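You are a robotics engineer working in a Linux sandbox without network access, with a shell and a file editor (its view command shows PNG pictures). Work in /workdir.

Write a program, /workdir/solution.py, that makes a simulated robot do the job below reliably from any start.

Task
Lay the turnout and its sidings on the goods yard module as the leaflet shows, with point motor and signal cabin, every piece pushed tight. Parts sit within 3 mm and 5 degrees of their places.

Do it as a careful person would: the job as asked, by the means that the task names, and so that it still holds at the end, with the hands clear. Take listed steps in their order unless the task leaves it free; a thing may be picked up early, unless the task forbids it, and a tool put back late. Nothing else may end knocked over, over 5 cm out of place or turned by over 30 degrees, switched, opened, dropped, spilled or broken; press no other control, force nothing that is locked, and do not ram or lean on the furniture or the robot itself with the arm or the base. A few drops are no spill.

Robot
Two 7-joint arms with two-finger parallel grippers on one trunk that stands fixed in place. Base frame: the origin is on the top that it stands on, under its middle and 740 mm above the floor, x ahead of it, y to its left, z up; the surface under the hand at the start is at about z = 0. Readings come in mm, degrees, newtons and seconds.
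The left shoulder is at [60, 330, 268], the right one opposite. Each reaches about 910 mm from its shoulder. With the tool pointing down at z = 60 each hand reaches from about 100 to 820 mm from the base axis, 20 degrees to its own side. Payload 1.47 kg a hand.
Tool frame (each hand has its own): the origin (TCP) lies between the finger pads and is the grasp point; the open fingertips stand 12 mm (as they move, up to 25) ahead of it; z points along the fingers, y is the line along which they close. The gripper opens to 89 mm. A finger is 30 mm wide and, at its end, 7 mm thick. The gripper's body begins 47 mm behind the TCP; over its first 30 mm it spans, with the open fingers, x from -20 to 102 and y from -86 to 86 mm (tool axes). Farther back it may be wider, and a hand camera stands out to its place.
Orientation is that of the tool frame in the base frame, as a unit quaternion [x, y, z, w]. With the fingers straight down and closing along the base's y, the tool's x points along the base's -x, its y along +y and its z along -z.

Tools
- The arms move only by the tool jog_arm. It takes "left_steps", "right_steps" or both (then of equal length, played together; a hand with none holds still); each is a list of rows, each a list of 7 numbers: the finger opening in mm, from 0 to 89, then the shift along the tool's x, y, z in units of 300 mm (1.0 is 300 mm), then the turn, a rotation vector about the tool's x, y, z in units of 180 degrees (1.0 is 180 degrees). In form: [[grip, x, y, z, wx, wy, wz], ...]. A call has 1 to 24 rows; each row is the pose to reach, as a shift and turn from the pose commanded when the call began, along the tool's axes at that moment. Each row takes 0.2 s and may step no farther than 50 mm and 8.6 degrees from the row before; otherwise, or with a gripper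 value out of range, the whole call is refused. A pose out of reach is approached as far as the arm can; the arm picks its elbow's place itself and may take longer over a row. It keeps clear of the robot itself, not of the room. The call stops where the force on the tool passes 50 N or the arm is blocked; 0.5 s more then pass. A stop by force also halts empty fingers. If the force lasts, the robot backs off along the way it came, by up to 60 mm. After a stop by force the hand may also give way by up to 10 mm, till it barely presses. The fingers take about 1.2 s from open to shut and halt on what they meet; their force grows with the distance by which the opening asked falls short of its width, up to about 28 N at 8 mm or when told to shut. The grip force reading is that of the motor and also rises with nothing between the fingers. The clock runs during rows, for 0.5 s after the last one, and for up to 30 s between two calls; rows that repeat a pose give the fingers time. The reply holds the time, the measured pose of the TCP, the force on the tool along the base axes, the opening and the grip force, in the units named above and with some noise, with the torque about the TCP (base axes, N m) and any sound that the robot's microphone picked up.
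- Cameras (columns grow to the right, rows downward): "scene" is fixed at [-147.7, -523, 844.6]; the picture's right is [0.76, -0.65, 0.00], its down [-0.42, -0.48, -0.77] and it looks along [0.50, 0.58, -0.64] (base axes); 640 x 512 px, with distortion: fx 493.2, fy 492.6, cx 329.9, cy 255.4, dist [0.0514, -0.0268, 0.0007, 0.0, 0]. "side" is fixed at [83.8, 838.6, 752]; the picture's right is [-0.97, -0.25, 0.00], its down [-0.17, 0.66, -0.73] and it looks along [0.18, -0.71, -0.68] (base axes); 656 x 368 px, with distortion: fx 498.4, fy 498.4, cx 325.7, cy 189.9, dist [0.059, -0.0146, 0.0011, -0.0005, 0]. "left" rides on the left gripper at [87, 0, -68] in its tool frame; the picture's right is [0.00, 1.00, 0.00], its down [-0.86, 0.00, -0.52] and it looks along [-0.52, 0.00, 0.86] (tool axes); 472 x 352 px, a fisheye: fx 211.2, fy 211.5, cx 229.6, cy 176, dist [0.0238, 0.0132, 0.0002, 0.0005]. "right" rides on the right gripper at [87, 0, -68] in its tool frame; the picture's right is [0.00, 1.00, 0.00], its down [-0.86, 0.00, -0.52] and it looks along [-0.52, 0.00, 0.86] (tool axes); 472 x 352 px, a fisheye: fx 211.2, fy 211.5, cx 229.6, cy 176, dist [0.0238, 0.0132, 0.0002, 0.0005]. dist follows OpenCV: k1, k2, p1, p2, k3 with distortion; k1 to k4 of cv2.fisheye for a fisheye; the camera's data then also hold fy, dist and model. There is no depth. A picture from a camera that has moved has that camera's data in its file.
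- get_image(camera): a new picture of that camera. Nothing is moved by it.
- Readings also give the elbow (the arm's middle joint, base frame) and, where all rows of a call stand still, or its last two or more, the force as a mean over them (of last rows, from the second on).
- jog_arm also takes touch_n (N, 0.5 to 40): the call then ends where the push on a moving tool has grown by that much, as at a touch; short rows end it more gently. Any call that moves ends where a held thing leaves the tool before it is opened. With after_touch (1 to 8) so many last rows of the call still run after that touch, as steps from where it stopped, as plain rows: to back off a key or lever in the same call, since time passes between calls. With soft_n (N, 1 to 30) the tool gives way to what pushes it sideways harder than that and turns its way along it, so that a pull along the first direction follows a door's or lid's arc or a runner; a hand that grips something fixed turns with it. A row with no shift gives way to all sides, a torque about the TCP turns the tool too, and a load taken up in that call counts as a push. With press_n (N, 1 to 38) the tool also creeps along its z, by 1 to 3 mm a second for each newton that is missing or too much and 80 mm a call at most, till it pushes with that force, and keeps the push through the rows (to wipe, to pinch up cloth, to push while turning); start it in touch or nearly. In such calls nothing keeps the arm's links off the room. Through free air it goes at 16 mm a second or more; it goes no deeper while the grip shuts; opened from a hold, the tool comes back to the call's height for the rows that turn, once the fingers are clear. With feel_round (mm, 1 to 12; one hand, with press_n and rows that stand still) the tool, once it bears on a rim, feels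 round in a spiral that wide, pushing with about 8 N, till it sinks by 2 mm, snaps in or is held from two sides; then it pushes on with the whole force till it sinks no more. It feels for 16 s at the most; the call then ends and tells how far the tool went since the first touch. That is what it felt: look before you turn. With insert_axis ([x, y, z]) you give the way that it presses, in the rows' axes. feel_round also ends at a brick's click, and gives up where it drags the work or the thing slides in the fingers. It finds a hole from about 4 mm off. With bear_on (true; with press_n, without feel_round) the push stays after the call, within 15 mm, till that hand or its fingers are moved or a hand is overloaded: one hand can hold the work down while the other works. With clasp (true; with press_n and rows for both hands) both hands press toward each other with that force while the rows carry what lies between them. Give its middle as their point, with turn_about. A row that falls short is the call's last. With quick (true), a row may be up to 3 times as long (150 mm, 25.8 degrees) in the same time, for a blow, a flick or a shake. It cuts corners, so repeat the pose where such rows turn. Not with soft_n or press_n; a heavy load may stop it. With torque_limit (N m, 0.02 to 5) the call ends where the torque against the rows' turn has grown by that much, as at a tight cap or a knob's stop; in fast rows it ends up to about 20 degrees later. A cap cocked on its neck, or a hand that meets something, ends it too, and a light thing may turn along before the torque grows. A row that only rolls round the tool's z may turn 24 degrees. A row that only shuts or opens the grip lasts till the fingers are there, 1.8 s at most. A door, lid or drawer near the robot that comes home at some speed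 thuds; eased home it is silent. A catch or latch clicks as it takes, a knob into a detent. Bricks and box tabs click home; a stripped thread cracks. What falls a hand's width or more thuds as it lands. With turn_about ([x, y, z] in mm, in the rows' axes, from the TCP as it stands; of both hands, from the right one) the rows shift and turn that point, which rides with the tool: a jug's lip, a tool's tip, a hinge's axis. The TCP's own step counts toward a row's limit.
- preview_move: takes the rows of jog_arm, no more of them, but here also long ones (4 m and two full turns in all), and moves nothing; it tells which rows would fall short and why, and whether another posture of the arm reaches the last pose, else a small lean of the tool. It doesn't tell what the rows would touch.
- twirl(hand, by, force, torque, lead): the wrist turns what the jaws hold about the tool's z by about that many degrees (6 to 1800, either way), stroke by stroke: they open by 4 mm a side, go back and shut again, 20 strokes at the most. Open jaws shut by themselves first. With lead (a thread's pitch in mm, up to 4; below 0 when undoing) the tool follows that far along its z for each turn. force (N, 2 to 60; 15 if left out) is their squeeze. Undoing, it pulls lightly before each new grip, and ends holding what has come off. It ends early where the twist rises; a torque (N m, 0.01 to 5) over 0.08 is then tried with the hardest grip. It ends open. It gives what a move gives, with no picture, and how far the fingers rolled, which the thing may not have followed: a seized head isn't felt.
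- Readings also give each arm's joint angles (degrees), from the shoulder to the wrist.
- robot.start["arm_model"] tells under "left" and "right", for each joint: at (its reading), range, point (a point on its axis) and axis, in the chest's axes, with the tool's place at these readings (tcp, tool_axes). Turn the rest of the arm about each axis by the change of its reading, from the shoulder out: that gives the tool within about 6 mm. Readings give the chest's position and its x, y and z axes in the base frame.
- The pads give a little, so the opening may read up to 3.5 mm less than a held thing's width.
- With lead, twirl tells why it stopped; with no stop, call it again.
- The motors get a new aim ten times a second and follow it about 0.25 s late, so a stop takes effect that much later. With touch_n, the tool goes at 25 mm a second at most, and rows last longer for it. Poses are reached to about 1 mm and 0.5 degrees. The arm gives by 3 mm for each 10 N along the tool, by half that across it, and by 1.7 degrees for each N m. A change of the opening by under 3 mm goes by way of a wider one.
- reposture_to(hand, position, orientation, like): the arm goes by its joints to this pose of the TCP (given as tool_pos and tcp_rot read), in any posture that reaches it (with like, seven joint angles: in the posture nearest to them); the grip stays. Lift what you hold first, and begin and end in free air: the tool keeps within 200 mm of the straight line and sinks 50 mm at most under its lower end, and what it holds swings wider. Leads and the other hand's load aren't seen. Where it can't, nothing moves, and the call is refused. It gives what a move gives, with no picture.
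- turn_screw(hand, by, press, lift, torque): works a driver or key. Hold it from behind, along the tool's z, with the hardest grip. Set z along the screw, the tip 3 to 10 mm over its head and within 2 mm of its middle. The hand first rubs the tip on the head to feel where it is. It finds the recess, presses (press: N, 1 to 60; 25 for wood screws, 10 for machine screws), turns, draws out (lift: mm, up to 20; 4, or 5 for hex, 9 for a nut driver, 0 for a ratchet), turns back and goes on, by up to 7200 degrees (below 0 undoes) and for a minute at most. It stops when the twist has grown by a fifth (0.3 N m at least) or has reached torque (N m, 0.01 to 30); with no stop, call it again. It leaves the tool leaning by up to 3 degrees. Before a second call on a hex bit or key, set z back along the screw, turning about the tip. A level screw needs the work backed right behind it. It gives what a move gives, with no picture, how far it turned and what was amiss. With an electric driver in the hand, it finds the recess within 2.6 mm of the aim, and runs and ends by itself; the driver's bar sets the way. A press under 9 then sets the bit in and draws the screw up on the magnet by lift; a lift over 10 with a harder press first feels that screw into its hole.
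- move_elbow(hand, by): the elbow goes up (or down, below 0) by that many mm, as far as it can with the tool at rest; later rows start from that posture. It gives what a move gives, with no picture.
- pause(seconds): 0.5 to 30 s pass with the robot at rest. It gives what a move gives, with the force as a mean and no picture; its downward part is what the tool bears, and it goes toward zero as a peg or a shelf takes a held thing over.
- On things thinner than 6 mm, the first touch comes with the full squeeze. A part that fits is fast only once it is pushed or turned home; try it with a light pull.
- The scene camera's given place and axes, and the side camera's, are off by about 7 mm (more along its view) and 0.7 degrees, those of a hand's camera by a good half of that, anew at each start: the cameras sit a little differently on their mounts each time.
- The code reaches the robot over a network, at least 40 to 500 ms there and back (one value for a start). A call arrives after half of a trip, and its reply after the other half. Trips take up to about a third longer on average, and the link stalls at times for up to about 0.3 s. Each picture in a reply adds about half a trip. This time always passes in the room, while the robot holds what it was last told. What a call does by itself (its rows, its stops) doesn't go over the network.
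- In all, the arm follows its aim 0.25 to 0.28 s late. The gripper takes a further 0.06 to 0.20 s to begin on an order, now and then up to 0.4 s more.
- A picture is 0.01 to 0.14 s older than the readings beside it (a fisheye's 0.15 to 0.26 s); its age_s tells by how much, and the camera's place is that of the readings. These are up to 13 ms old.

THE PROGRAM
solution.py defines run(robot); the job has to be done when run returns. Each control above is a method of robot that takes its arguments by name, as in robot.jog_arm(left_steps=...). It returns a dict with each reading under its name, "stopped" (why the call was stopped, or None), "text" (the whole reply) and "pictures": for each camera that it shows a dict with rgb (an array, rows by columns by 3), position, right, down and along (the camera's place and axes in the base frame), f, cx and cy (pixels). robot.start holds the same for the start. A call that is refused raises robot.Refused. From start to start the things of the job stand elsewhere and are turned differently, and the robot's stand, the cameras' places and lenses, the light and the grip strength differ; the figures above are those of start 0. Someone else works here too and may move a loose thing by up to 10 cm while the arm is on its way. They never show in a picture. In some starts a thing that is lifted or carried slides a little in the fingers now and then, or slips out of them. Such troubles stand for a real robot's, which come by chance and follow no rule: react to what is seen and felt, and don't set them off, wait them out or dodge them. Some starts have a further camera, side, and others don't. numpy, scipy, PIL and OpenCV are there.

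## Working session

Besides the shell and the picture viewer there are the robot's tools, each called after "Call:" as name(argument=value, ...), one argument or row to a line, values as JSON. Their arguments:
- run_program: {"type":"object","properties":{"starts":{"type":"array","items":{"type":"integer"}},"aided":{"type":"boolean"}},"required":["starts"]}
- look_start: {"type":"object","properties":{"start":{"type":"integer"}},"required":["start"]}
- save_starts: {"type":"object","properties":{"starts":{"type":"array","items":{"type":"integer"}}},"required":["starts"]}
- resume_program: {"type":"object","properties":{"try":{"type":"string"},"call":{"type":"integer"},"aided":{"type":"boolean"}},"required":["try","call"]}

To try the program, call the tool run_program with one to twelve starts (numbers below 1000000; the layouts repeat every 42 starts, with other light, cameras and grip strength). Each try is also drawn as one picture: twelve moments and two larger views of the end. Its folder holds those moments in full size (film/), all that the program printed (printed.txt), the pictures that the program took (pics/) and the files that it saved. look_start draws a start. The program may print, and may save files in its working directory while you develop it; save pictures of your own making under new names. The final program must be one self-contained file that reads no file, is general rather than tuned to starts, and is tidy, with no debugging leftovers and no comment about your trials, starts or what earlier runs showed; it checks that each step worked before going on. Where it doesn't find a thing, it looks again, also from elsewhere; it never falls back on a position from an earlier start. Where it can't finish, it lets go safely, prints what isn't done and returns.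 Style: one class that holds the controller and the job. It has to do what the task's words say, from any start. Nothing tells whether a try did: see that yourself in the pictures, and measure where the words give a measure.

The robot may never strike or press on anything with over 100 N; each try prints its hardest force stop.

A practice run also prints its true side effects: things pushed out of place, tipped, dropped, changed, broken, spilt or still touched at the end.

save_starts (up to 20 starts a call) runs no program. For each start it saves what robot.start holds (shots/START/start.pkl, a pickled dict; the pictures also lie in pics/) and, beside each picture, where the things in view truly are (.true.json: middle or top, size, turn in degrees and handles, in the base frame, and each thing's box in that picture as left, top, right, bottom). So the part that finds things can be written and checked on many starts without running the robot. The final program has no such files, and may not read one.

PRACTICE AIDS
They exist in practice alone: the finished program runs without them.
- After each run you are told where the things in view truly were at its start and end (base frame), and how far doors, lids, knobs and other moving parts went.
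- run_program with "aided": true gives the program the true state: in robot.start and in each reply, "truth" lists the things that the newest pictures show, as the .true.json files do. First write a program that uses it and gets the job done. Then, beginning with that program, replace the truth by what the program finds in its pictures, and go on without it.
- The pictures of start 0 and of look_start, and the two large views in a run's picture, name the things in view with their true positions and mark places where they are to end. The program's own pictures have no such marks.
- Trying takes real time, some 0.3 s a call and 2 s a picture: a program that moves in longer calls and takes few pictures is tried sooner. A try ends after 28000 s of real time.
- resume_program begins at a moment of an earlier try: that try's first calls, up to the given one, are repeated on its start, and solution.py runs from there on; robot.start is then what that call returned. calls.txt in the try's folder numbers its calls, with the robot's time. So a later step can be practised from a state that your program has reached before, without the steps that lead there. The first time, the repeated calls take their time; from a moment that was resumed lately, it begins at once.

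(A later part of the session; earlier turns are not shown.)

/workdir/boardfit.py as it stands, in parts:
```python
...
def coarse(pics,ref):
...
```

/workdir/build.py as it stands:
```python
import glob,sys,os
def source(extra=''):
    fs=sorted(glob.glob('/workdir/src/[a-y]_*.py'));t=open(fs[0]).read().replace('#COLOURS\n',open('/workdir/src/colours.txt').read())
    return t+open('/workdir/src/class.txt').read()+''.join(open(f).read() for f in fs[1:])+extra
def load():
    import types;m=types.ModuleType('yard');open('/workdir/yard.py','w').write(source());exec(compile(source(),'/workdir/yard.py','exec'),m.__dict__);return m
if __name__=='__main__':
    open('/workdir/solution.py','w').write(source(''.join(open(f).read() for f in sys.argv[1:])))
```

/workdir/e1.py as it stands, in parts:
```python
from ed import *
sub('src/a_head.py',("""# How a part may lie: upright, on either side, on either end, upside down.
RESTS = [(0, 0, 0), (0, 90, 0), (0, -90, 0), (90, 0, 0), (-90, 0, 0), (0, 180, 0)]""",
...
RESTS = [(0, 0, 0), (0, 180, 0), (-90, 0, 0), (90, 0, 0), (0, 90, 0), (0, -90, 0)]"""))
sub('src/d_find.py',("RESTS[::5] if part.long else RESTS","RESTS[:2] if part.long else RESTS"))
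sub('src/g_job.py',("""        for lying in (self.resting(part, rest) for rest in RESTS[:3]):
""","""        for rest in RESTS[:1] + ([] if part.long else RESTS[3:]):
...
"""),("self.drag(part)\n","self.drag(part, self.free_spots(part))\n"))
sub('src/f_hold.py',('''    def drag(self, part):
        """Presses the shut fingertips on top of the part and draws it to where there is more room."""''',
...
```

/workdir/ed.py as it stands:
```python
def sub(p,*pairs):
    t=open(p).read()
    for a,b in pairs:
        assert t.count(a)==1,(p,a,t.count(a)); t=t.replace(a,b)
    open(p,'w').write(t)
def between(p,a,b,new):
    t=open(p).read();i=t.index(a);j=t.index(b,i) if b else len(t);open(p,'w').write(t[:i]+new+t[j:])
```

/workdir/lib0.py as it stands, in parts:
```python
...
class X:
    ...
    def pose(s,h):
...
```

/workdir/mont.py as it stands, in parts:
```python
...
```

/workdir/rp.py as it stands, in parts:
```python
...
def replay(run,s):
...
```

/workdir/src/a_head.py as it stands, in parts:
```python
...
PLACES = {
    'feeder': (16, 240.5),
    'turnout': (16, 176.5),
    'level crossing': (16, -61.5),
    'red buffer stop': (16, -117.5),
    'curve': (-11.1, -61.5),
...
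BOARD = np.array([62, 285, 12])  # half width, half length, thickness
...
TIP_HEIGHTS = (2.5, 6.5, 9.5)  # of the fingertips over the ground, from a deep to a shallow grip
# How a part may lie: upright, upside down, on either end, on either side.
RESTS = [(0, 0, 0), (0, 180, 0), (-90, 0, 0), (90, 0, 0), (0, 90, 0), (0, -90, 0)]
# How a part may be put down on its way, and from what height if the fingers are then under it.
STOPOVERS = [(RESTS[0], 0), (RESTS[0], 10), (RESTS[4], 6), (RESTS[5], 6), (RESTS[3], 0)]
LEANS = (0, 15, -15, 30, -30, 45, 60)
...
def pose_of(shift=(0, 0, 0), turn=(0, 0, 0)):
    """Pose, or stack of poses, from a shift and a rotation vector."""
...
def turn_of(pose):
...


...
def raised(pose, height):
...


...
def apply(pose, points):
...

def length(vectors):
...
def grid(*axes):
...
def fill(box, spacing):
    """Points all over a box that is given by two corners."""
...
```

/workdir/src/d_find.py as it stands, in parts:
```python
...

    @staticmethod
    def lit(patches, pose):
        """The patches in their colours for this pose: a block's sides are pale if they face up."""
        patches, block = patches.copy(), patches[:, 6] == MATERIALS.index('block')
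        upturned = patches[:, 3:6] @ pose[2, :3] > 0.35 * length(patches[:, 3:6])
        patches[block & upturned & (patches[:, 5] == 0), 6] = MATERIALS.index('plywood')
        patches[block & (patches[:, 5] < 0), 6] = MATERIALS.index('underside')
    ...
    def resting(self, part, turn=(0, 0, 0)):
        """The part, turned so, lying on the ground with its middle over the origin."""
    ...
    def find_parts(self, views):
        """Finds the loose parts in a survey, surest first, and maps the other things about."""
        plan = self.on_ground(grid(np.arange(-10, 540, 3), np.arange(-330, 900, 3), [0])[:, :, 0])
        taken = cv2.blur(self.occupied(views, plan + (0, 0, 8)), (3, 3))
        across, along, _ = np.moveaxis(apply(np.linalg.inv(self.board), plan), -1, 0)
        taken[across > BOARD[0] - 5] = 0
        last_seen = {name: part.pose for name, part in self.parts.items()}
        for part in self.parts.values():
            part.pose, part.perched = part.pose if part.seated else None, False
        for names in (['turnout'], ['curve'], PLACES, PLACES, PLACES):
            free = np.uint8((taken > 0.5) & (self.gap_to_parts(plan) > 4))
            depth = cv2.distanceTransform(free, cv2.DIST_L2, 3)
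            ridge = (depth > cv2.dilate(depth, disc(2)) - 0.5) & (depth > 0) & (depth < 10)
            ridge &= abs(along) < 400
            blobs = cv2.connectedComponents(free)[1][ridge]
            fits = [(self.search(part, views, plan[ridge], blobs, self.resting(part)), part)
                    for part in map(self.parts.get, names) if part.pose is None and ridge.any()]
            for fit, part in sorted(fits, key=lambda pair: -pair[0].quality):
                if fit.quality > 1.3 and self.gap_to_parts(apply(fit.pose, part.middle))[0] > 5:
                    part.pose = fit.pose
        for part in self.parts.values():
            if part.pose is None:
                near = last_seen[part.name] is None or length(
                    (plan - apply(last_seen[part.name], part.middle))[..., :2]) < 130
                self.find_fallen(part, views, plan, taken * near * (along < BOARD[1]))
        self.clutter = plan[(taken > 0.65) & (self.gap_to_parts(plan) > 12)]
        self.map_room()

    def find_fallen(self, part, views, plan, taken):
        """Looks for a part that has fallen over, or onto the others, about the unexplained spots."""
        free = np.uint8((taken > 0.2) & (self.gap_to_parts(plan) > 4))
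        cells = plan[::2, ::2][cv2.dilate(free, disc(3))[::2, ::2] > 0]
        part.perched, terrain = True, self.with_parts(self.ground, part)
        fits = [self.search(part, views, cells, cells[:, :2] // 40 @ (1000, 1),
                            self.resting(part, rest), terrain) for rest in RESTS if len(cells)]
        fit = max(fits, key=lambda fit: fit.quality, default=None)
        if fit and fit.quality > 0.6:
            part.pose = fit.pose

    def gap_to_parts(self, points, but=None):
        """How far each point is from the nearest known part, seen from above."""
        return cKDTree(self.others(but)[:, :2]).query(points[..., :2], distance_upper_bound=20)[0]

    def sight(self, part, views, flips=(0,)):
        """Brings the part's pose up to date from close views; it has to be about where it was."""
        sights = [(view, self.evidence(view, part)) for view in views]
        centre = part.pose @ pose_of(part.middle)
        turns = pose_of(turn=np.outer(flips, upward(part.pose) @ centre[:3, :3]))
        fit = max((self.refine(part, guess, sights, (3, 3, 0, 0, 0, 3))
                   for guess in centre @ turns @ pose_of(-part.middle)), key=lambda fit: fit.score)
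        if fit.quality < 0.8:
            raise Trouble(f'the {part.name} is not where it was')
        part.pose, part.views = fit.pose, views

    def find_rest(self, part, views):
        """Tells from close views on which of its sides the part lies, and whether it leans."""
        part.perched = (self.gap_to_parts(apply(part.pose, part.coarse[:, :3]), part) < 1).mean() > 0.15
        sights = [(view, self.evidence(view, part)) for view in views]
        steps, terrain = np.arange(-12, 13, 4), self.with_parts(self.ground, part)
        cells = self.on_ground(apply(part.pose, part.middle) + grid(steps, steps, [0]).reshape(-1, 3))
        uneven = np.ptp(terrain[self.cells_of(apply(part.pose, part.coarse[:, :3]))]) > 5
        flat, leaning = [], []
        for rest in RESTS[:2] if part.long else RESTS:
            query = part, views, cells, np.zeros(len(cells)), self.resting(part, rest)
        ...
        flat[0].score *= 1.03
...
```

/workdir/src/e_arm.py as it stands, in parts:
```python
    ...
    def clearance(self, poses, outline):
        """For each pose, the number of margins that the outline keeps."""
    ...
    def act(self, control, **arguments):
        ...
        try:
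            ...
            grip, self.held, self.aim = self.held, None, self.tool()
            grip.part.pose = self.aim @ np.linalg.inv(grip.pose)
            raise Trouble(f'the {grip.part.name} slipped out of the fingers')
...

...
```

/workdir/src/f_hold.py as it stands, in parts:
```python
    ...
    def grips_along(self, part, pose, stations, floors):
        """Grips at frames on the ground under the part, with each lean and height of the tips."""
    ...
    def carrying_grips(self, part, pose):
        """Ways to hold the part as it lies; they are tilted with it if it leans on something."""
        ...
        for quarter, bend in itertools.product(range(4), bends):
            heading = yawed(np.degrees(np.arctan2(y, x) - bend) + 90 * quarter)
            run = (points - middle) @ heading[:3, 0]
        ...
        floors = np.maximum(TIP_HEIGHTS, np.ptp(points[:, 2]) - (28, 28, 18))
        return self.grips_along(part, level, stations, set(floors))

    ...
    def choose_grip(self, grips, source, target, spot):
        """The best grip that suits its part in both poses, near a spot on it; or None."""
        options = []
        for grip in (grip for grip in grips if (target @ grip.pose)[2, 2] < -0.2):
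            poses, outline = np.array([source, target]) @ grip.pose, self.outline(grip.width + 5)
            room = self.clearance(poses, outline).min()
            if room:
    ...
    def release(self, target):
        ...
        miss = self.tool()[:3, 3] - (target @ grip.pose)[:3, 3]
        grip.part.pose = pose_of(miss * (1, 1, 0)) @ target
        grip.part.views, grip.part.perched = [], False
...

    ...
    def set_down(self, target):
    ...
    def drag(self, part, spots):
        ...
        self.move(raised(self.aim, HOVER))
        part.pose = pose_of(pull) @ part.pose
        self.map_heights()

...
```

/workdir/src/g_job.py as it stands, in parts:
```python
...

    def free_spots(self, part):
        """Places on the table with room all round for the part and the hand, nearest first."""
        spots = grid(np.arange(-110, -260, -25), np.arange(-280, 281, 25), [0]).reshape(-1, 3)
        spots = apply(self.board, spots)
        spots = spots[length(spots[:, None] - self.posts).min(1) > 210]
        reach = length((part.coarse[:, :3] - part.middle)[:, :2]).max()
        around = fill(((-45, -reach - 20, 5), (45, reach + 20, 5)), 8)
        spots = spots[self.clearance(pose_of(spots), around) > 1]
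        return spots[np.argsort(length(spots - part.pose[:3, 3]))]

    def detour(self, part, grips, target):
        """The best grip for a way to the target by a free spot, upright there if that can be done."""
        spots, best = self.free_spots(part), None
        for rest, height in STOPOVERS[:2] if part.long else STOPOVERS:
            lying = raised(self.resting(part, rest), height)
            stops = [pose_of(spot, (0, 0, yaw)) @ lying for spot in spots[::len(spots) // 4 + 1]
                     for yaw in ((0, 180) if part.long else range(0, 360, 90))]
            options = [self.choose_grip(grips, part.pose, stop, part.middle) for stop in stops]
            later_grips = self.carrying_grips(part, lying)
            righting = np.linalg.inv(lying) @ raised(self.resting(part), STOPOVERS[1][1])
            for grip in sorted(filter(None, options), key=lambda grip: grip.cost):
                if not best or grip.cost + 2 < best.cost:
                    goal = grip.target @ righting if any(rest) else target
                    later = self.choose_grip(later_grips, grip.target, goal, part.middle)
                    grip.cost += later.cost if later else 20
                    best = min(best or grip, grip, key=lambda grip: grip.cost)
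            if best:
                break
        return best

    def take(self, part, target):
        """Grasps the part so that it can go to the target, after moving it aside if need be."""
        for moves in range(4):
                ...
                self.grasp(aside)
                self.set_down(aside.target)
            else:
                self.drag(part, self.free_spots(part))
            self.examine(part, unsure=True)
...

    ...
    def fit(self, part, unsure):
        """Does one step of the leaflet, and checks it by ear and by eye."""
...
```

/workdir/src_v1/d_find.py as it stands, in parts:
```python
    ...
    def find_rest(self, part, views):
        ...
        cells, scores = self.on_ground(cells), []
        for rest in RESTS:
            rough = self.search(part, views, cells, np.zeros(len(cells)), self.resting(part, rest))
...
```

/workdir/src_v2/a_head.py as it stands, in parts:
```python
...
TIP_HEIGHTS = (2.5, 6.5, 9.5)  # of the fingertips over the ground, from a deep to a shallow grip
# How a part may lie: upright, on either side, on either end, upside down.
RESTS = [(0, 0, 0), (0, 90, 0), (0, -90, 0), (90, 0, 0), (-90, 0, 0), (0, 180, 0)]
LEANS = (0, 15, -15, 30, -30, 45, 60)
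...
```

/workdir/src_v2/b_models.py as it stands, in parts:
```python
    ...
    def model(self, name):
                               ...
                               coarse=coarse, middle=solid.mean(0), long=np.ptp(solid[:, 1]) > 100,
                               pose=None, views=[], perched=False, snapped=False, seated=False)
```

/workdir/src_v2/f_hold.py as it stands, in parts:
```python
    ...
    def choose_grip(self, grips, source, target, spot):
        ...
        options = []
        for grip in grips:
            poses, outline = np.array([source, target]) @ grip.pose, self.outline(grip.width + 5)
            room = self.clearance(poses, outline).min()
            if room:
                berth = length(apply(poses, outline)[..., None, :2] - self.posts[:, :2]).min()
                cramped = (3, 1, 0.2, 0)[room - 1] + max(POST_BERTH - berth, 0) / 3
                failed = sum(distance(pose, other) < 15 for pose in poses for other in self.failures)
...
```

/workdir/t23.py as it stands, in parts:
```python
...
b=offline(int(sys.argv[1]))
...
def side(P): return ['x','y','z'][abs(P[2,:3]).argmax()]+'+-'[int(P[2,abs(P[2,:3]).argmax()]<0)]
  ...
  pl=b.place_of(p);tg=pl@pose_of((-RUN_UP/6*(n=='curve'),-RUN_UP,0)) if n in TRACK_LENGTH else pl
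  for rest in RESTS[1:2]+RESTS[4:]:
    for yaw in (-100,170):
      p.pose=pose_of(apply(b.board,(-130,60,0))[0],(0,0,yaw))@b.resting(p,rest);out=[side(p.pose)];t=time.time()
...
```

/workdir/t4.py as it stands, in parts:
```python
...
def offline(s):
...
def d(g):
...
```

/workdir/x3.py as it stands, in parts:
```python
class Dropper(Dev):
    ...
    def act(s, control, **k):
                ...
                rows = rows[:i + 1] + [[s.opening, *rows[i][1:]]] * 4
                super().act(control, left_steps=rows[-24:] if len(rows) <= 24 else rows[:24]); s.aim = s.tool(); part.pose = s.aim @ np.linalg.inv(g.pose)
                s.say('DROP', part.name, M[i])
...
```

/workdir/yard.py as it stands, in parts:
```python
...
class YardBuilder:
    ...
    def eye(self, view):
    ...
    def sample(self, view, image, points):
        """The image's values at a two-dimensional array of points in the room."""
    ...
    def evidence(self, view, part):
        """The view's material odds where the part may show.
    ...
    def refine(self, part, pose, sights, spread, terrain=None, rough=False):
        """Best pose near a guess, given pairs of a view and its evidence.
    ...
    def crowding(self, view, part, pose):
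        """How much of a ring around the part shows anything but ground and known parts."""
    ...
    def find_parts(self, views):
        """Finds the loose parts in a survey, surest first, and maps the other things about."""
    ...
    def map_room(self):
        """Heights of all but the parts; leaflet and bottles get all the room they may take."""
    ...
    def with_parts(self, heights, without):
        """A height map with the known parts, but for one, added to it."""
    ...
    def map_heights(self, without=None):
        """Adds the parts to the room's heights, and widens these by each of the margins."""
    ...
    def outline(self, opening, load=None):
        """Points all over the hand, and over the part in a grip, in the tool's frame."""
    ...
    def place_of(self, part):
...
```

```bash
cd /workdir; for f in runs/02[0-8]_*/log.txt; do n=$(grep -c "!! the.*slipped" $f); [ $n -gt 0 ] && { echo "## $f"; grep -B4 -A1 "!! the.*slipped" $f | grep -vE "^ fit" | sed -E 's/\[ *-?[0-9]+( +-?[0-9]+){6}\]//; s/F \[[^]]*\]//; s/ +/ /g' | cut -c1-230; }; done | head -120
```

```text
## runs/023_start15/log.txt
 jog 330 [309.3, 201.1, 68.3] [-0.8 -0.1 0.5] o 37.4 
 jog 334 {'touch_n': 4} [309.7, 200.9, 27.3] [-0.4 -0.3 -0.5] o 37.4 
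 jog 335 [309.8, 200.9, 27.4] [-0.3 -0.3 -0.4] o 21.8 
 jog 336 [310.1, 202.1, 82.6] [-0. 0.9 0.1] o 21.5 
 !! the curve slipped out of the fingers
 rep 337 [349.5, 192.7, 87.6] 12.0 o 13.3 ['stopped (left hand): the held thing left the tool; the commanded pose is now the measured one']
## runs/024_start11/log.txt
 jog 151 [332.4, 268.6, 67.6] [ 0.3 -0.2 0.4] o 47.9 
 jog 154 {'touch_n': 4} [332.3, 268.5, 27.1] [ 0.2 -0.3 -0.1] o 47.9 
 jog 156 [332.3, 268.6, 27.0] [ 0.2 -0.2 -0.2] o 33.6 
 jog 157 [331.9, 269.0, 66.6] [-0.2 0.2 -0.6] o 33.6 
 !! the turnout slipped out of the fingers
 rep 159 [452.6, 188.5, 66.8] 6.0 o 24.3 ['stopped (left hand): the held thing left the tool; the commanded pose is now the measured one']
--
 jog 416 [336.8, -37.6, 67.6] [-0.9 -0.1 -0.2] o 37.0 
 jog 420 {'touch_n': 4} [337.7, -37.2, 28.1] [-0. 0.3 0.3] o 37.0 
 jog 421 [337.7, -37.2, 28.1] [-0. 0.3 0.3] o 21.9 
 !! the curve slipped out of the fingers
 jog 422 [337.1, -36.4, 83.6] [-0.6 1.1 0.5] o 12.8 
## runs/024_start25/log.txt
 ?? [408. 427. 176.] it found no way there; nothing moved
 !! refused reposture_to
 rep 507 [174.3, 407.1, 176.1] 279.0 o 28.0 
 jog 508 [175.5, 406.8, 222.6] [0.6 0.4 1.3] o 28.0 
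 !! the signal cabin slipped out of the fingers
 rep 512 [335.5, 394.1, 228.9] 73.0 o 17.9 ['heard: thud', 'stopped (left hand): the held thing left the tool; the commanded pose is now the measured one']
## runs/027_start23/log.txt
 jog 204 [175.7, 317.5, 71.8] [-0.4 1.7 -0.1] o 31.1 
 jog 208 {'touch_n': 4} [176.3, 315.5, 31.3] [ 0.2 -0.3 -0.6] o 31.1 
 jog 209 [176.3, 315.6, 31.3] [ 0.2 -0.2 -0.6] o 22.3 
 jog 210 [175.5, 315.7, 56.5] [-0.6 -0.1 0.1] o 22.3 
 !! the feeder slipped out of the fingers
 rep 212 [249.0, 322.7, 80.3] 3.0 o 12.3 
## runs/028_start22/log.txt
 jog 132 {'touch_n': 4} [205.3, 240.6, 32.2] [ 0.4 -0.1 0.3] o 36.2 
 jog 133 [205.3, 240.6, 32.3] [ 0.4 -0.1 0.4] o 22.3 
 jog 134 [205.0, 240.9, 44.0] [ 0.1 0.2 -0.3] o 22.3 
 jog 137 [322.8, 249.9, 62.0] [-0.1 -0.1 0.1] o 22.3 
 !! the feeder slipped out of the fingers
 jog 139 [406.7, 295.6, 65.9] [ 0.7 0.2 -0.4] o 11.9 
--
 jog 780 [136.0, -12.2, 85.8] [ 0.1 0.5 -0.4] o 34.6 ['stops so far: 1, the hardest at 57 N']
 jog 783 {'touch_n': 4} [135.7, -12.5, 45.9] [-0.2 0.2 -0.3] o 34.6 ['stops so far: 1, the hardest at 57 N']
 jog 784 [135.6, -12.5, 46.0] [-0.3 0.2 -0.2] o 28.0 ['stops so far: 1, the hardest at 57 N']
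 jog 786 [136.3, -12.1, 123.1] [0.4 0.6 0. ] o 28.0 ['stops so far: 1, the hardest at 57 N']
 !! the signal cabin slipped out of the fingers
 jog 789 [183.5, 20.4, 67.5] [-34.8 -31.2 -5.1] o 18.4 ['stops so far: 1, the hardest at 57 N', 'stopped in row 10 (left hand): the held thing left the tool; the commanded pose is now the measured one']
```

```bash
cd /workdir; python t17.py 032:18:344:21:70:-12:0 032:0:278:20:110:-6:0 2>&1 | tail -3; grep -E "^DROP|^REST|TROUBLE|FOUND" runs/032_start18/log.txt | awk '/DROP red/{p=1} p' | cut -c1-150 | head -9
```

```text
DROP red buffer stop [346.1  17.1  37.2]
TROUBLE dropped the red buffer stop
FOUND board [439.8 167.5] -0.04 red(347.9 20.0 30.0) curve NONE con(299.4 -115.5 32.2) poi(331.9 155.2 94.2) sig(137.5 64.6 -16.2)
REST [0.0, 0.0, 1.0] [355.2  26.    8.1] False
TROUBLE something else was taken for the red buffer stop
FOUND board [439.8 167.5] -0.04 red buffer stop NONE cur(352.9 24.4 0.8) con(299.1 -115.7 30.7) poi(331.5 154.8 93.9) sig(137.6 64.6 -14.7)
FOUND board [439.8 167.5] -0.04 red(502.4 -256.0 13.3) cur(352.9 25.6 0.3) con(299.4 -115.7 31.7) poi(331.4 154.7 93.5) sig(138.2 64.1 -15.5)
REST [-0.0, 0.0, -1.0] [ 488.3 -253.4   18.4] False
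TROUBLE something else was taken for the red buffer stop
```

```bash
cd /workdir; cat t19.py rp.py; python - <<'EOF'
from ed import *
sub('src/a_head.py',("""# How a part may lie: upright, upside down, on either end, on either side.
RESTS = [(0, 0, 0), (0, 180, 0), (-90, 0, 0), (90, 0, 0), (0, 90, 0), (0, -90, 0)]""",
"""# How a part may lie: upright, on either side, on either end, upside down.
RESTS = [(0, 0, 0), (0, 90, 0), (0, -90, 0), (90, 0, 0), (-90, 0, 0), (0, 180, 0)]"""),
("(RESTS[4], 6), (RESTS[5], 6), (RESTS[3], 0)]","(RESTS[1], 6), (RESTS[2], 6), (RESTS[3], 0)]"))
sub('src/b_models.py',("pose=None, views=[], perched=False, snapped=False, seated=False)","pose=None, last_seen=None, views=[], perched=False, snapped=False,\n                               seated=False)"))
sub('src/d_find.py',("for rest in RESTS[:2] if part.long else RESTS:","for rest in RESTS:"),
("        last_seen = {name: part.pose for name, part in self.parts.items()}\n",""),
("""                if fit.quality > 1.3 and self.gap_to_parts(apply(fit.pose, part.middle))[0] > 5:
                    part.pose = fit.pose
""","""                middle = apply(fit.pose, part.middle)
                needed = 0.2 if self.gap_to_last_seen(part, middle)[0] < 6 else 1.3
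                if fit.quality > needed and self.gap_to_parts(middle)[0] > 5:
                    part.pose = part.last_seen = fit.pose
"""),
("""                near = last_seen[part.name] is None or length(
                    (plan - apply(last_seen[part.name], part.middle))[..., :2]) < 130
""","""                near = part.last_seen is None or self.gap_to_last_seen(part, plan) < 140
"""),
("""    def gap_to_parts(self, points, but=None):""","""    @staticmethod
    def gap_to_last_seen(part, points):
        middle = np.inf if part.last_seen is None else apply(part.last_seen, part.middle)
        return length(points - middle)

    def gap_to_parts(self, points, but=None):"""))
sub('src/e_arm.py',("grip.part.pose = self.aim @ np.linalg.inv(grip.pose)","grip.part.pose = grip.part.last_seen = self.aim @ np.linalg.inv(grip.pose)"))
sub('x3.py',("part.pose = s.aim","part.pose = part.last_seen = s.aim"))
sub('src/f_hold.py',("grip.part.pose = pose_of(miss * (1, 1, 0)) @ target","grip.part.pose = grip.part.last_seen = pose_of(miss * (1, 1, 0)) @ target"),
("part.pose = pose_of(pull) @ part.pose","part.pose = part.last_seen = pose_of(pull) @ part.pose"))
between('src/g_job.py',"    def free_spots","    def take(",'''    def free_spots(self, part):
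        """Places on the table or the board with room all round for the part, nearest first."""
        spots = grid(np.arange(-110, -260, -25), np.arange(-280, 281, 25), [0]).reshape(-1, 3)
        spots = np.vstack([spots, grid([0], (-100, -150, -200), [BOARD[2]]).reshape(-1, 3)])
        spots = apply(self.board, spots)
        spots = spots[length(spots[:, None] - self.posts).min(1) > 210]
        reach = length((part.coarse[:, :3] - part.middle)[:, :2]).max()
        around = fill(((-45, -reach - 20, 5), (45, reach + 20, 5)), 8)
        spots = spots[self.clearance(pose_of(spots), around) > 1]
        return spots[np.argsort(length(spots - part.pose[:3, 3]))]

    def detour(self, part, grips, target):
        """The best grip for a way to the target by a free spot, upright there if that can be done."""
        spots, best = self.free_spots(part), None
        for rest, height in STOPOVERS:
            lying = raised(self.resting(part, rest), height)
            yaws = (0, 180) if part.long and rest != RESTS[3] else range(0, 360, 90)
            options = [self.choose_grip(grips, part.pose, pose_of(spot, (0, 0, yaw)) @ lying, part.middle)
                       for spot in spots[::len(spots) // 5 + 1] for yaw in yaws]
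            later_grips = self.carrying_grips(part, lying)
            righting = np.linalg.inv(lying) @ raised(self.resting(part), STOPOVERS[1][1])
            for grip in sorted(filter(None, options), key=lambda grip: grip.cost):
                if not best or grip.cost + 2 < best.cost:
                    goal = grip.target @ righting if any(rest) else target
                    later = self.choose_grip(later_grips, grip.target, goal, part.middle)
                    grip.cost += later.cost if later else 40
                    best = min(best or grip, grip, key=lambda grip: grip.cost)
            if best and (best.cost < 40 or part.pose[2, 2] > 0.7):
                break
        return best

''')
sub('src/g_job.py',("""                self.set_down(aside.target)
""","""                self.set_down(aside.target)
                self.failures.append(aside.target @ aside.pose)
"""))
EOF
sed -i 's/for yaw in (-100,170)/for yaw in (170,)/; s/RESTS\[1:2\]+RESTS\[4:\]/RESTS[1:3]+RESTS[5:]/' t23.py
export OMP_NUM_THREADS=1; timeout 500 python t23.py 0 cur > /tmp/a.txt & timeout 500 python t23.py 0 tur > /tmp/b.txt; wait; cat /tmp/a.txt /tmp/b.txt
```

```text
# replays the k-th survey of a run (and the close views after it): run:s:k:part
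from rp import *
np.set_printoptions(suppress=True,precision=2,linewidth=200)
for a in sys.argv[1:]:
    run,s,k,name,x,y=a.split(':');b,S,V=replay(run,int(s));name=[n for n in PLACES if n.startswith(name)][0]
    ys=[i for i in range(len(S)-6) if all(S[i+m]['opening']>87 and abs(b.eye(types.SimpleNamespace(tool=S[i+m]['tool']))[1]-(720-130*m))<12 for m in range(7))]
    b.map_room();b.find_parts([V(ys[0]+m) for m in range(7)])
    i=ys[int(k)];vs=[V(i+m) for m in range(7)]
    for n in PLACES:
        p=b.parts[n];q=S[i]['poses'][n]
        if q is not None and distance(q,b.place_of(p))<0.01: p.pose,p.seated=q,True
    b.parts[name].pose=pose_of((float(x),float(y),0))@b.resting(b.parts[name])
    b.map_room();t=time.time();best={};orig=b.search
    def spy(part,*x,**y):
        f=orig(part,*x,**y)
        if part.name==name: best.setdefault(len(x),[]).append(f)
        return f
    b.search=spy;b.find_parts(vs);p=b.parts[name]
    def say(P): return 'None' if P is None else '%s up%s'%(apply(P,p.middle)[0].round(),P[2,:3])
    print(a,len(ys),'%.0fs'%(time.time()-t),say(p.pose),'clutter',len(b.clutter),'missing',[n for n in PLACES if b.parts[n].pose is None])
    print('   flat',['%.1f@%.0f,%.0f'%(f.quality,*apply(f.pose,p.middle)[0,:2]) for f in best.get(4,[])[-1:]],'odd',['%.1f@%.0f,%.0f'%(f.quality,*apply(f.pose,p.middle)[0,:2]) for f in best.get(5,[])],flush=True)
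    if p.pose is not None and i+8<len(S):
        cs=[V(i+7),V(i+8)];c=b.project(cs[0],apply(p.pose,p.middle))[0]
        if b.sample(cs[0],cs[0].clear,apply(p.pose,p.middle)[None])[0,0]>0:
            t=time.time();b.find_rest(p,cs);f=b.refine(p,p.pose,[(v,b.evidence(v,p)) for v in cs],(3,3,0,0,0,3));print('   rest %.0fs'%(time.time()-t),say(p.pose),p.perched,'q%.2f'%f.quality,'crowd %.2f'%np.mean([b.crowding(v,p,p.pose) for v in cs]))
# replay helpers on a dev run's shots
from off import *
import types,sys,resource
def replay(run,s):
    D=pickle.load(open(f'runs/{run}_start{s}/shots.pkl','rb'))
    st=pickle.load(open('shots/0/start.pkl','rb')) if 'start' not in D else D['start']
    b=YardBuilder(types.SimpleNamespace(start=st));b.lens=D['lens'];b.mount=D['mount'];b.board=D['board'];b.table_tint=D['tint']
    b.parts['stub'].pose=b.board@pose_of(STUB);b.parts['stub'].seated=True
    S=D['shots'];V=lambda i:b.make_view(S[i]['rgb'],S[i]['tool'],S[i]['opening'])
    return b,S,V
def roomim(b,k=0):
    h=b.heights[150:850,150:1400,k];im=cv2.applyColorMap(np.uint8(np.minimum(h*3.,255)),cv2.COLORMAP_TURBO);return np.ascontiguousarray(im[::-1,::-1])
cur 170 x- | L30 w17+14 c9.6 to y+ | L-29 w24+14 c8.6 to z+ | direct L0 w22+14 c2.0 96s
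cur 170 x+ | L15 w17+14 c11.8 to y+ | L-29 w24+14 c9.0 to z+ | direct L0 w22+14 c2.0 84s
cur 170 z- | NONE 12s
tur 170 x- | L-14 w17+14 c11.4 to y+ | L-29 w22+14 c13.5 to z+ | direct L0 w34+14 c3.5 109s
tur 170 x+ | L15 w17+14 c11.5 to y+ | L-14 w23+14 c13.1 to z+ | direct L0 w33+14 c3.6 154s
tur 170 z- | L15 w23+14 c15.0 to y+ | L-14 w23+14 c12.3 to z+ | direct L0 w33+14 c3.6 182s
```

View /workdir/v/m.png

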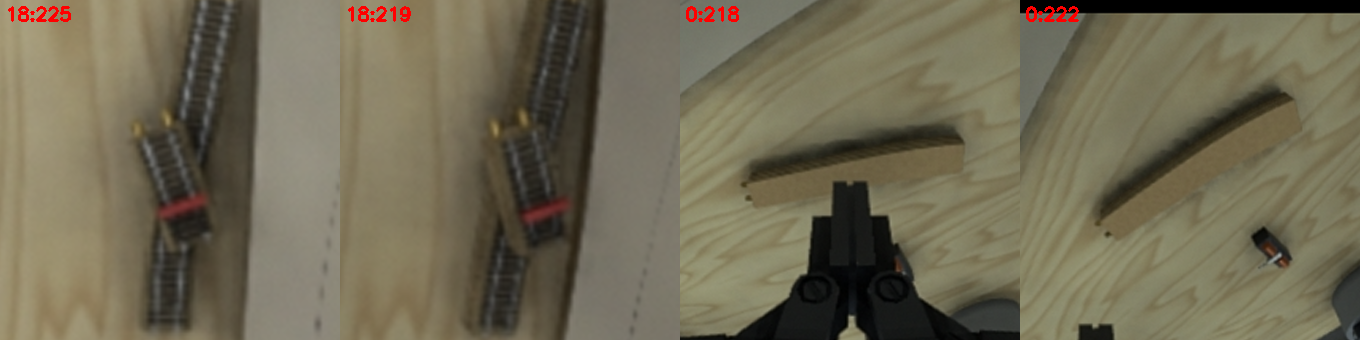

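```bash
cd /workdir; python - <<'EOF'
from ed import *
sub('src/f_hold.py',("np.arctan2(y, x) - bend)","np.arctan2(y, x) - bend * level[2, 2])"))
sub('t19.py',("b.parts[name].pose=pose_of((float(x),float(y),0))@","b.parts[name].pose=b.parts[name].last_seen=pose_of((float(x),float(y),25))@"))
EOF
sed -i 's/for yaw in (170,)/for yaw in (170,20)/; s/RESTS\[1:3\]+RESTS\[5:\]/RESTS[5:]/' t23.py
export OMP_NUM_THREADS=1; timeout 500 python t23.py 0 cur > /tmp/a.txt & grep -c FOUND runs/032_start18/log.txt;  grep -nE "FOUND|DROP" runs/032_start18/log.txt | cut -c1-30 | tr '\n' ';'; timeout 500 python t19.py 032:18:10:red:346:17 032:18:11:red:346:17 032:18:12:red:346:17; wait; cat /tmp/a.txt
```

```text
18
16:FOUND board [439.8 167.5] -;33:DROP feeder [269.9  46.8  4;45:FOUND board [439.8 167.5] -;82:FOUND board [439.8 167.5] -;234:FOUND board [439.8 167.5] ;385:FOUND board [439.8 167.5] ;536:FOUND board [439.8 167.5] ;667:FOUND board [439.8 167.5] ;799:FOUND board [439.8 167.5] ;861:DROP turnout [350.4 308.2 ;873:FOUND board [439.8 167.5] ;925:DROP level crossing [340.5;937:FOUND board [439.8 167.5] ;996:DROP red buffer stop [346.;1008:FOUND board [439.8 167.5];1042:FOUND board [439.8 167.5];1052:FOUND board [439.8 167.5];1079:FOUND board [439.8 167.5];1106:FOUND board [439.8 167.5];1134:FOUND board [439.8 167.5];1162:FOUND board [439.8 167.5];1189:FOUND board [439.8 167.5];032:18:10:red:346:17 13 25s [356.  12.  30.] up[-0.48 -0.11  0.87] clutter 21786 missing []
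   flat ['0.4@365,17'] odd ['0.8@357,13', '0.9@356,12', '0.7@356,18', '0.5@356,25', '0.5@357,12', '0.3@357,13']
   rest 14s [349.  18.  27.] up[ 0.29 -0.08  0.95] True q0.46 crowd 0.10
032:18:11:red:346:17 13 21s None clutter 21384 missing ['red buffer stop']
   flat ['0.4@362,-212'] odd ['0.2@360,7', '0.2@347,7', '0.1@351,27', '0.2@362,14', '0.2@365,12', '-0.1@371,26']
032:18:12:red:346:17 13 18s None clutter 22617 missing ['red buffer stop']
   flat ['0.3@363,-212'] odd ['0.4@352,21', '0.0@345,14', '0.4@349,17', '0.3@358,17', '0.1@358,11', '0.0@362,17']
cur 170 z- | L-14 w22+14 c42.3 to y+ | L0 w17+14 c43.8 to y+ | L0 w17+14 c43.8 to y+ | L0 w17+14 c43.8 to y+ 339s
```

```bash
cd /workdir; cat > t24.py <<'EOF'
from rp import *
np.set_printoptions(suppress=True,precision=2,linewidth=200)
b,S,V=replay('032',18)
ys=[i for i in range(len(S)-6) if all(S[i+m]['opening']>87 and abs(b.eye(types.SimpleNamespace(tool=S[i+m]['tool']))[1]-(720-130*m))<12 for m in range(7))]
print(ys)
b.map_room();b.find_parts([V(ys[0]+m) for m in range(7)])
for n in list(PLACES)[:3]: b.parts[n].pose=b.place_of(b.parts[n])
p=b.parts['red buffer stop'];p.perched=True;ter=b.with_parts(b.ground,p)
c=(p.fine[:,:3].min(0)+p.fine[:,:3].max(0))/2
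T=pose_of((344,21,31),(0,0,21))@pose_of(-c)
print('true middle',apply(T,p.middle))
for i in ys[-4:]:
    vs=sorted([V(i+m) for m in range(7)],key=lambda v:length(b.eye(v)-T[:3,3]))[:3]
    sights=[(v,b.evidence(v,p)) for v in vs]
    for rough in (True,False):
        f=b.refine(p,T,sights,(3,3,0,10,10,3),ter,rough=rough);print(i,rough,'q%.2f'%f.quality,apply(f.pose,p.middle)[0],f.pose[2,:3],turn_of(f.pose)[2],[round(b.crowding(v,p,f.pose),2) for v in vs])
    vs=[V(i+7),V(i+8)] if i+8<len(S) else []
    if vs and b.sample(vs[0],vs[0].clear,apply(T,p.middle)[None])[0,0]>0:
        sights=[(v,b.evidence(v,p)) for v in vs]
        f=b.refine(p,T,sights,(3,3,0,10,10,3),ter);print('  close','q%.2f'%f.quality,apply(f.pose,p.middle)[0],f.pose[2,:3],turn_of(f.pose)[2],[round(b.crowding(v,p,f.pose),2) for v in vs])
EOF
export OMP_NUM_THREADS=1; python t24.py; cat /tmp/a.txt
```

```text
[0, 16, 26, 47, 68, 89, 108, 127, 142, 157, 172, 181, 188]
true middle [[345.2   17.87  25.81]]
157 True q-0.09 [365.21  35.23  32.1 ] [ 0.96 -0.26  0.1 ] 9.359520506319425 [np.float64(0.05), np.float64(0.03), np.float64(0.03)]
157 False q-1.05 [351.12  21.91  28.41] [ 0.05 -0.2   0.98] 18.193918814709818 [np.float64(0.1), np.float64(0.09), np.float64(0.0)]
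  close q-0.78 [357.08  14.29  35.96] [ 0.45 -0.45  0.77] 8.46095957626758 [np.float64(0.06), np.float64(0.02)]
172 True q0.55 [351.07  17.7   29.19] [ 0.36 -0.13  0.93] 16.742310150432342 [np.float64(0.14), np.float64(0.15), np.float64(0.0)]
172 False q0.52 [350.13  17.18  28.31] [ 0.3  -0.15  0.94] 18.680339149846144 [np.float64(0.12), np.float64(0.13), np.float64(0.0)]
  close q0.38 [347.37  17.95  26.52] [ 0.19 -0.03  0.98] 23.83392516710309 [np.float64(0.14), np.float64(0.09)]
181 True q1.02 [347.16  15.94  27.44] [ 0.07 -0.14  0.99] 20.834272627582266 [np.float64(0.01), np.float64(0.09), np.float64(0.02)]
181 False q0.79 [346.58  16.89  26.44] [ 0.04 -0.08  1.  ] 21.500365880248403 [np.float64(0.02), np.float64(0.09), np.float64(0.02)]
188 True q0.83 [346.8   17.9   25.34] [ 0.12 -0.01  0.99] 23.48579257652277 [np.float64(0.05), np.float64(0.06), np.float64(0.03)]
188 False q0.70 [346.55  16.93  26.26] [ 0.04 -0.07  1.  ] 21.34513134375969 [np.float64(0.05), np.float64(0.06), np.float64(0.03)]
cur 170 z- | L-14 w22+14 c42.3 to y+ | L0 w17+14 c43.8 to y+ | L0 w17+14 c43.8 to y+ | L0 w17+14 c43.8 to y+ 339s
```

```bash
cd /workdir; python - <<'EOF'
from ed import *
sub('src/d_find.py',("if fit and fit.quality > 0.6:","if fit and fit.quality > 0.15:"),("if fit.quality < 0.8:","if fit.quality < (0.2 if part.perched else 0.8):"))
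EOF
cat > t25.py <<'EOF'
from t4 import *
b=offline(0)
for n in PLACES: b.parts[n].pose=None
p=b.parts['curve'];p.pose=pose_of(apply(b.board,(-130,60,0))[0])@b.resting(p);b.map_heights(p)
spots=b.free_spots(p);print(len(spots),spots[::len(spots)//5+1].round())
lying=b.resting(p,RESTS[3]);G=b.carrying_grips(p,lying);print(len(G))
righting=np.linalg.inv(lying)@raised(b.resting(p),10)
for spot in spots[::len(spots)//5+1]:
    out=[]
    for yaw in range(0,360,90):
        s=pose_of(spot,(0,0,yaw))@lying;p.pose=s;g=b.choose_grip(G,s,s@righting,p.middle);out.append(d(g))
    print(spot.round(),out,flush=True)
g=[g for g in G if (s@righting@g.pose)[2,2]<-0.2];print(len(g))
for q in g: print(d(types.SimpleNamespace(part=p,pose=q.pose,width=q.width,gap=q.width,cost=q.weakness)),q.centre.round(),(s@righting@q.pose)[2].round(2),b.clearance(np.array([s,s@righting])@q.pose,b.outline(q.width+5)))
EOF
export OMP_NUM_THREADS=1; python t25.py | head -60
```

```text
81 [[305. 287.   0.]
 [255. 212.   0.]
 [205. 137.   0.]
 [230.  37.   0.]
 [255. -63.   0.]]
303
[305. 287.   0.] ['NONE', 'NONE', 'NONE', 'NONE']
[255. 212.   0.] ['NONE', 'NONE', 'NONE', 'NONE']
[205. 137.   0.] ['NONE', 'NONE', 'NONE', 'NONE']
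[230.  37.   0.] ['NONE', 'NONE', 'NONE', 'NONE']
[255. -63.   0.] ['NONE', 'NONE', 'NONE', 'NONE']
18
L-14 w24+0 c2.7 [-2. -9.  8.] [ 0.97 -0.   -0.26 24.24] [4 0]
L-14 w23+0 c6.7 [-1. -3.  8.] [ 0.97 -0.   -0.26 24.25] [4 0]
L-14 w25+0 c2.5 [ -2. -10.   8.] [ 0.97 -0.   -0.26 16.24] [4 0]
L-14 w24+0 c2.7 [-2. -9.  8.] [ 0.97 -0.   -0.26 24.24] [4 0]
L-14 w23+0 c6.7 [-1. -3.  8.] [ 0.97 -0.   -0.26 24.25] [4 0]
L-14 w25+0 c2.5 [ -2. -10.   8.] [ 0.97 -0.   -0.26 16.24] [4 0]
L-14 w24+0 c2.7 [-2. -9.  8.] [ 0.97 -0.   -0.26 24.24] [4 0]
L-14 w23+0 c6.7 [-1. -3.  8.] [ 0.97 -0.   -0.26 24.25] [4 0]
L-14 w25+0 c2.5 [ -2. -10.   8.] [ 0.97 -0.   -0.26 16.24] [4 0]
L15 w25+0 c2.5 [ -2. -10.   8.] [-0.97  0.   -0.26 16.24] [4 0]
L15 w24+0 c2.7 [-2. -9.  8.] [-0.97  0.   -0.26 24.24] [4 0]
L15 w23+0 c6.7 [-1. -3.  8.] [-0.97  0.   -0.26 24.25] [4 0]
L15 w25+0 c2.5 [ -2. -10.   8.] [-0.97  0.   -0.26 16.24] [4 0]
L15 w24+0 c2.7 [-2. -9.  8.] [-0.97  0.   -0.26 24.24] [4 0]
L15 w23+0 c6.7 [-1. -3.  8.] [-0.97  0.   -0.26 24.25] [4 0]
L15 w25+0 c2.5 [ -2. -10.   8.] [-0.97  0.   -0.26 16.24] [4 0]
L15 w24+0 c2.7 [-2. -9.  8.] [-0.97  0.   -0.26 24.24] [4 0]
L15 w23+0 c6.7 [-1. -3.  8.] [-0.97  0.   -0.26 24.25] [4 0]
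```

```bash
cd /workdir; python - <<'EOF'
from ed import *
sub('src/f_hold.py',("        return self.grips_along(part, level, stations, set(floors))",
"""        grips = self.grips_along(part, level, stations, set(floors))
        return grips if level[2, 2] > 0.5 else grips + self.carrying_grips(part, np.eye(4))"""),
("""        for grip in (grip for grip in grips if (target @ grip.pose)[2, 2] < -0.2):
            poses, outline = np.array([source, target]) @ grip.pose, self.outline(grip.width + 5)
""","""        for grip in grips:
            poses = np.array([source, target]) @ grip.pose
            if poses[:, 2, 2].max() > -0.2:
                continue
            outline = self.outline(grip.width + 5)
"""))
EOF
export OMP_NUM_THREADS=1; (timeout 550 python t23.py 0 cur > /tmp/a.txt &  python t25.py | head -7;  sed 's/RESTS\[5:\]/RESTS[1:2]+RESTS[5:]/' t23.py > t23b.py; timeout 400 python t23b.py 0 fee red poi; wait); cat /tmp/a.txt
```

```text
81 [[305. 287.   0.]
 [255. 212.   0.]
 [205. 137.   0.]
 [230.  37.   0.]
 [255. -63.   0.]]
807
[305. 287.   0.] ['L75 w22+14 c2.9', 'NONE', 'L-60 w22+14 c4.0', 'NONE']
fee 170 x- | L0 w71+14 c8.3 to x- | direct L75 w64+14 c7.3 62s
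fee 20 x- | L0 w71+14 c8.6 to x- | direct L75 w64+14 c7.3 60s
fee 170 z- | L-14 w71+14 c10.7 to x+ | L75 w64+14 c8.7 to z+ | direct L0 w22+14 c1.4 32s
fee 20 z- | L-14 w71+14 c10.7 to x- | direct L75 w64+14 c9.5 15s
red 170 x- | L0 w46+14 c8.2 to x- | direct L75 w46+14 c6.3 41s
red 20 x- | L0 w46+14 c7.8 to x- | direct L75 w46+14 c6.8 40s
red 170 z- | L-14 w53+14 c11.0 to x+ | L75 w46+14 c9.0 to z+ | direct L0 w22+14 c1.7 44s
red 20 z- | L-14 w53+14 c10.5 to x- | direct L75 w46+14 c7.2 20s
poi 170 x- | L0 w18+14 c5.9 to x- | L-14 w42+14 c8.2 to z+ | direct L30 w42+14 c4.0 70s
poi 20 x- | L-14 w42+14 c10.6 to z+ | direct L0 w42+14 c3.7 8s
cur 170 z- | L-14 w22+14 c6.2 to y+ | direct L-60 w22+9 c5.5 186s
cur 20 z- | L-14 w22+14 c7.5 to y+ | direct L75 w22+14 c3.7 93sTraceback (most recent call last):
  File "/workdir/t25.py", line 12, in <module>
    print(spot.round(),out,flush=True)
    ~~~~~^^^^^^^^^^^^^^^^^^^^^^^^^^^^^
BrokenPipeError: [Errno 32] Broken pipe
Exception ignored on flushing sys.stdout:
BrokenPipeError: [Errno 32] Broken pipe
```

```bash
cd /workdir; rm -rf src_v3; cp -r src src_v3; python build.py tail.py; awk 'length>100{print FILENAME":"FNR": "$0}' src/*.py src/*.txt; wc -l solution.py; python -m pyflakes solution.py 2>&1 | head; cat tail.py; ls runs | sed 's/.*start//' | sort -n | uniq -c | awk '{printf "%s:%s ",$2,$1}'
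```

```text
src/b_models.py:50:             paint('track', body & (z > 14) & ((across < 8.5) & (z < 15.5) | rails & (z < TRACK_HEIGHT)))
src/b_models.py:74:                 key = ((places - corner) // cell).astype(int) @ [1 << 24, 1 << 15, 1 << 6] + material
src/c_camera.py:39:         rings = yawed(np.arange(0, 360, 15))[:, None, :3, 0] * POST_RADIUS + grid([0], [0], [0, 60, 120])[0]
src/c_camera.py:72:                     1 + (((colour - np.float32(mean)) / np.float32(spread)) ** 2).sum(-1) / 6) ** 4.5
src/c_camera.py:151:             sightings = [(view, mark, self.find_spot(view, place, 1 if mark >= len(SCREWS) else -1, reach))
src/d_find.py:23:                 shape = cv2.dilate(self.silhouette(view, apply(other.pose, other.fine[:, :3])), disc(1))
src/d_find.py:24:                 rival = np.maximum(rival, shape * odds[np.unique(other.coarse[:, 6]).astype(int)].max(0))
src/d_find.py:87:         for skin in [part.coarse] if rough else [part.medium, part.medium if part.long else part.fine]:
src/d_find.py:93:                 doubt = (5 if rough else 40) * length((mean + steps)[:, free] / np.take(spread, free)) ** 2
src/d_find.py:101:         """For a two-dimensional array of points, the share of views that show no bare ground there."""
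src/d_find.py:197:         """Looks for a part that has fallen over, or onto the others, about the unexplained spots."""
src/d_find.py:229:         part.perched = (self.gap_to_parts(apply(part.pose, part.coarse[:, :3]), part) < 1).mean() > 0.15
src/d_find.py:232:         cells = self.on_ground(apply(part.pose, part.middle) + grid(steps, steps, [0]).reshape(-1, 3))
src/e_arm.py:22:             miss = np.c_[(poses - tool)[:, :3, 3], 300 * np.radians(turn_of(poses @ np.linalg.inv(tool)))]
src/e_arm.py:193:         """Carries the held part to a pose, just above what is under it so that it cannot fall far."""
src/e_arm.py:227:         poses = [pose_of(place) @ pointing(yaw, 10) @ pose_of(-self.mount[:3, 3]) for place, yaw in stands]
src/e_arm.py:239:         hidden = ((abs(seen[..., 0]) > 0.7) | (seen[..., 1] > 0.15) | (seen[..., 1] < -0.66)).mean(1)
src/f_hold.py:45:             stations += [pose_of((*middle[:2], points[:, 2].min())) @ heading @ pose_of((along, 0, 0))
src/f_hold.py:74:                 failed = sum(distance(pose, other) < 15 for pose in poses for other in self.failures)
src/f_hold.py:168:         """Lowers whatever is in the fingers till it touches, opens them and draws the hand clear."""
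src/g_job.py:26:             close = self.look_from([(apply(self.board, (0, y, 220))[0], yaw) for y, yaw in BOARD_STANDS])
src/g_job.py:45:         """The best grip for a way to the target by a free spot, upright there if that can be done."""
src/g_job.py:50:             options = [self.choose_grip(grips, part.pose, pose_of(spot, (0, 0, yaw)) @ lying, part.middle)
src/g_job.py:125:         """Presses the point motor or the signal cabin onto its pegs, or sets it down beside them."""
src/class.txt:11:         camera = frame_of([self.lens[axis] for axis in ('right', 'down', 'along')], self.lens['position'])
src/class.txt:16:         self.arm = SimpleNamespace(at=arm['at'], range=arm['range'], points=apply(chest, arm['point']),
src/class.txt:17:                                    axes=arm['axis'] / length(arm['axis'])[:, None] @ chest[:3, :3].T,
1353 solution.py
python3.13: No module named pyflakes


def run(robot):
    YardBuilder(robot).run()
0:7 1:11 2:3 3:2 4:6 5:2 6:1 7:2 8:1 9:2 10:3 11:2 13:3 14:2 15:2 16:1 18:4 22:4 23:10 25:1 27:1 
```

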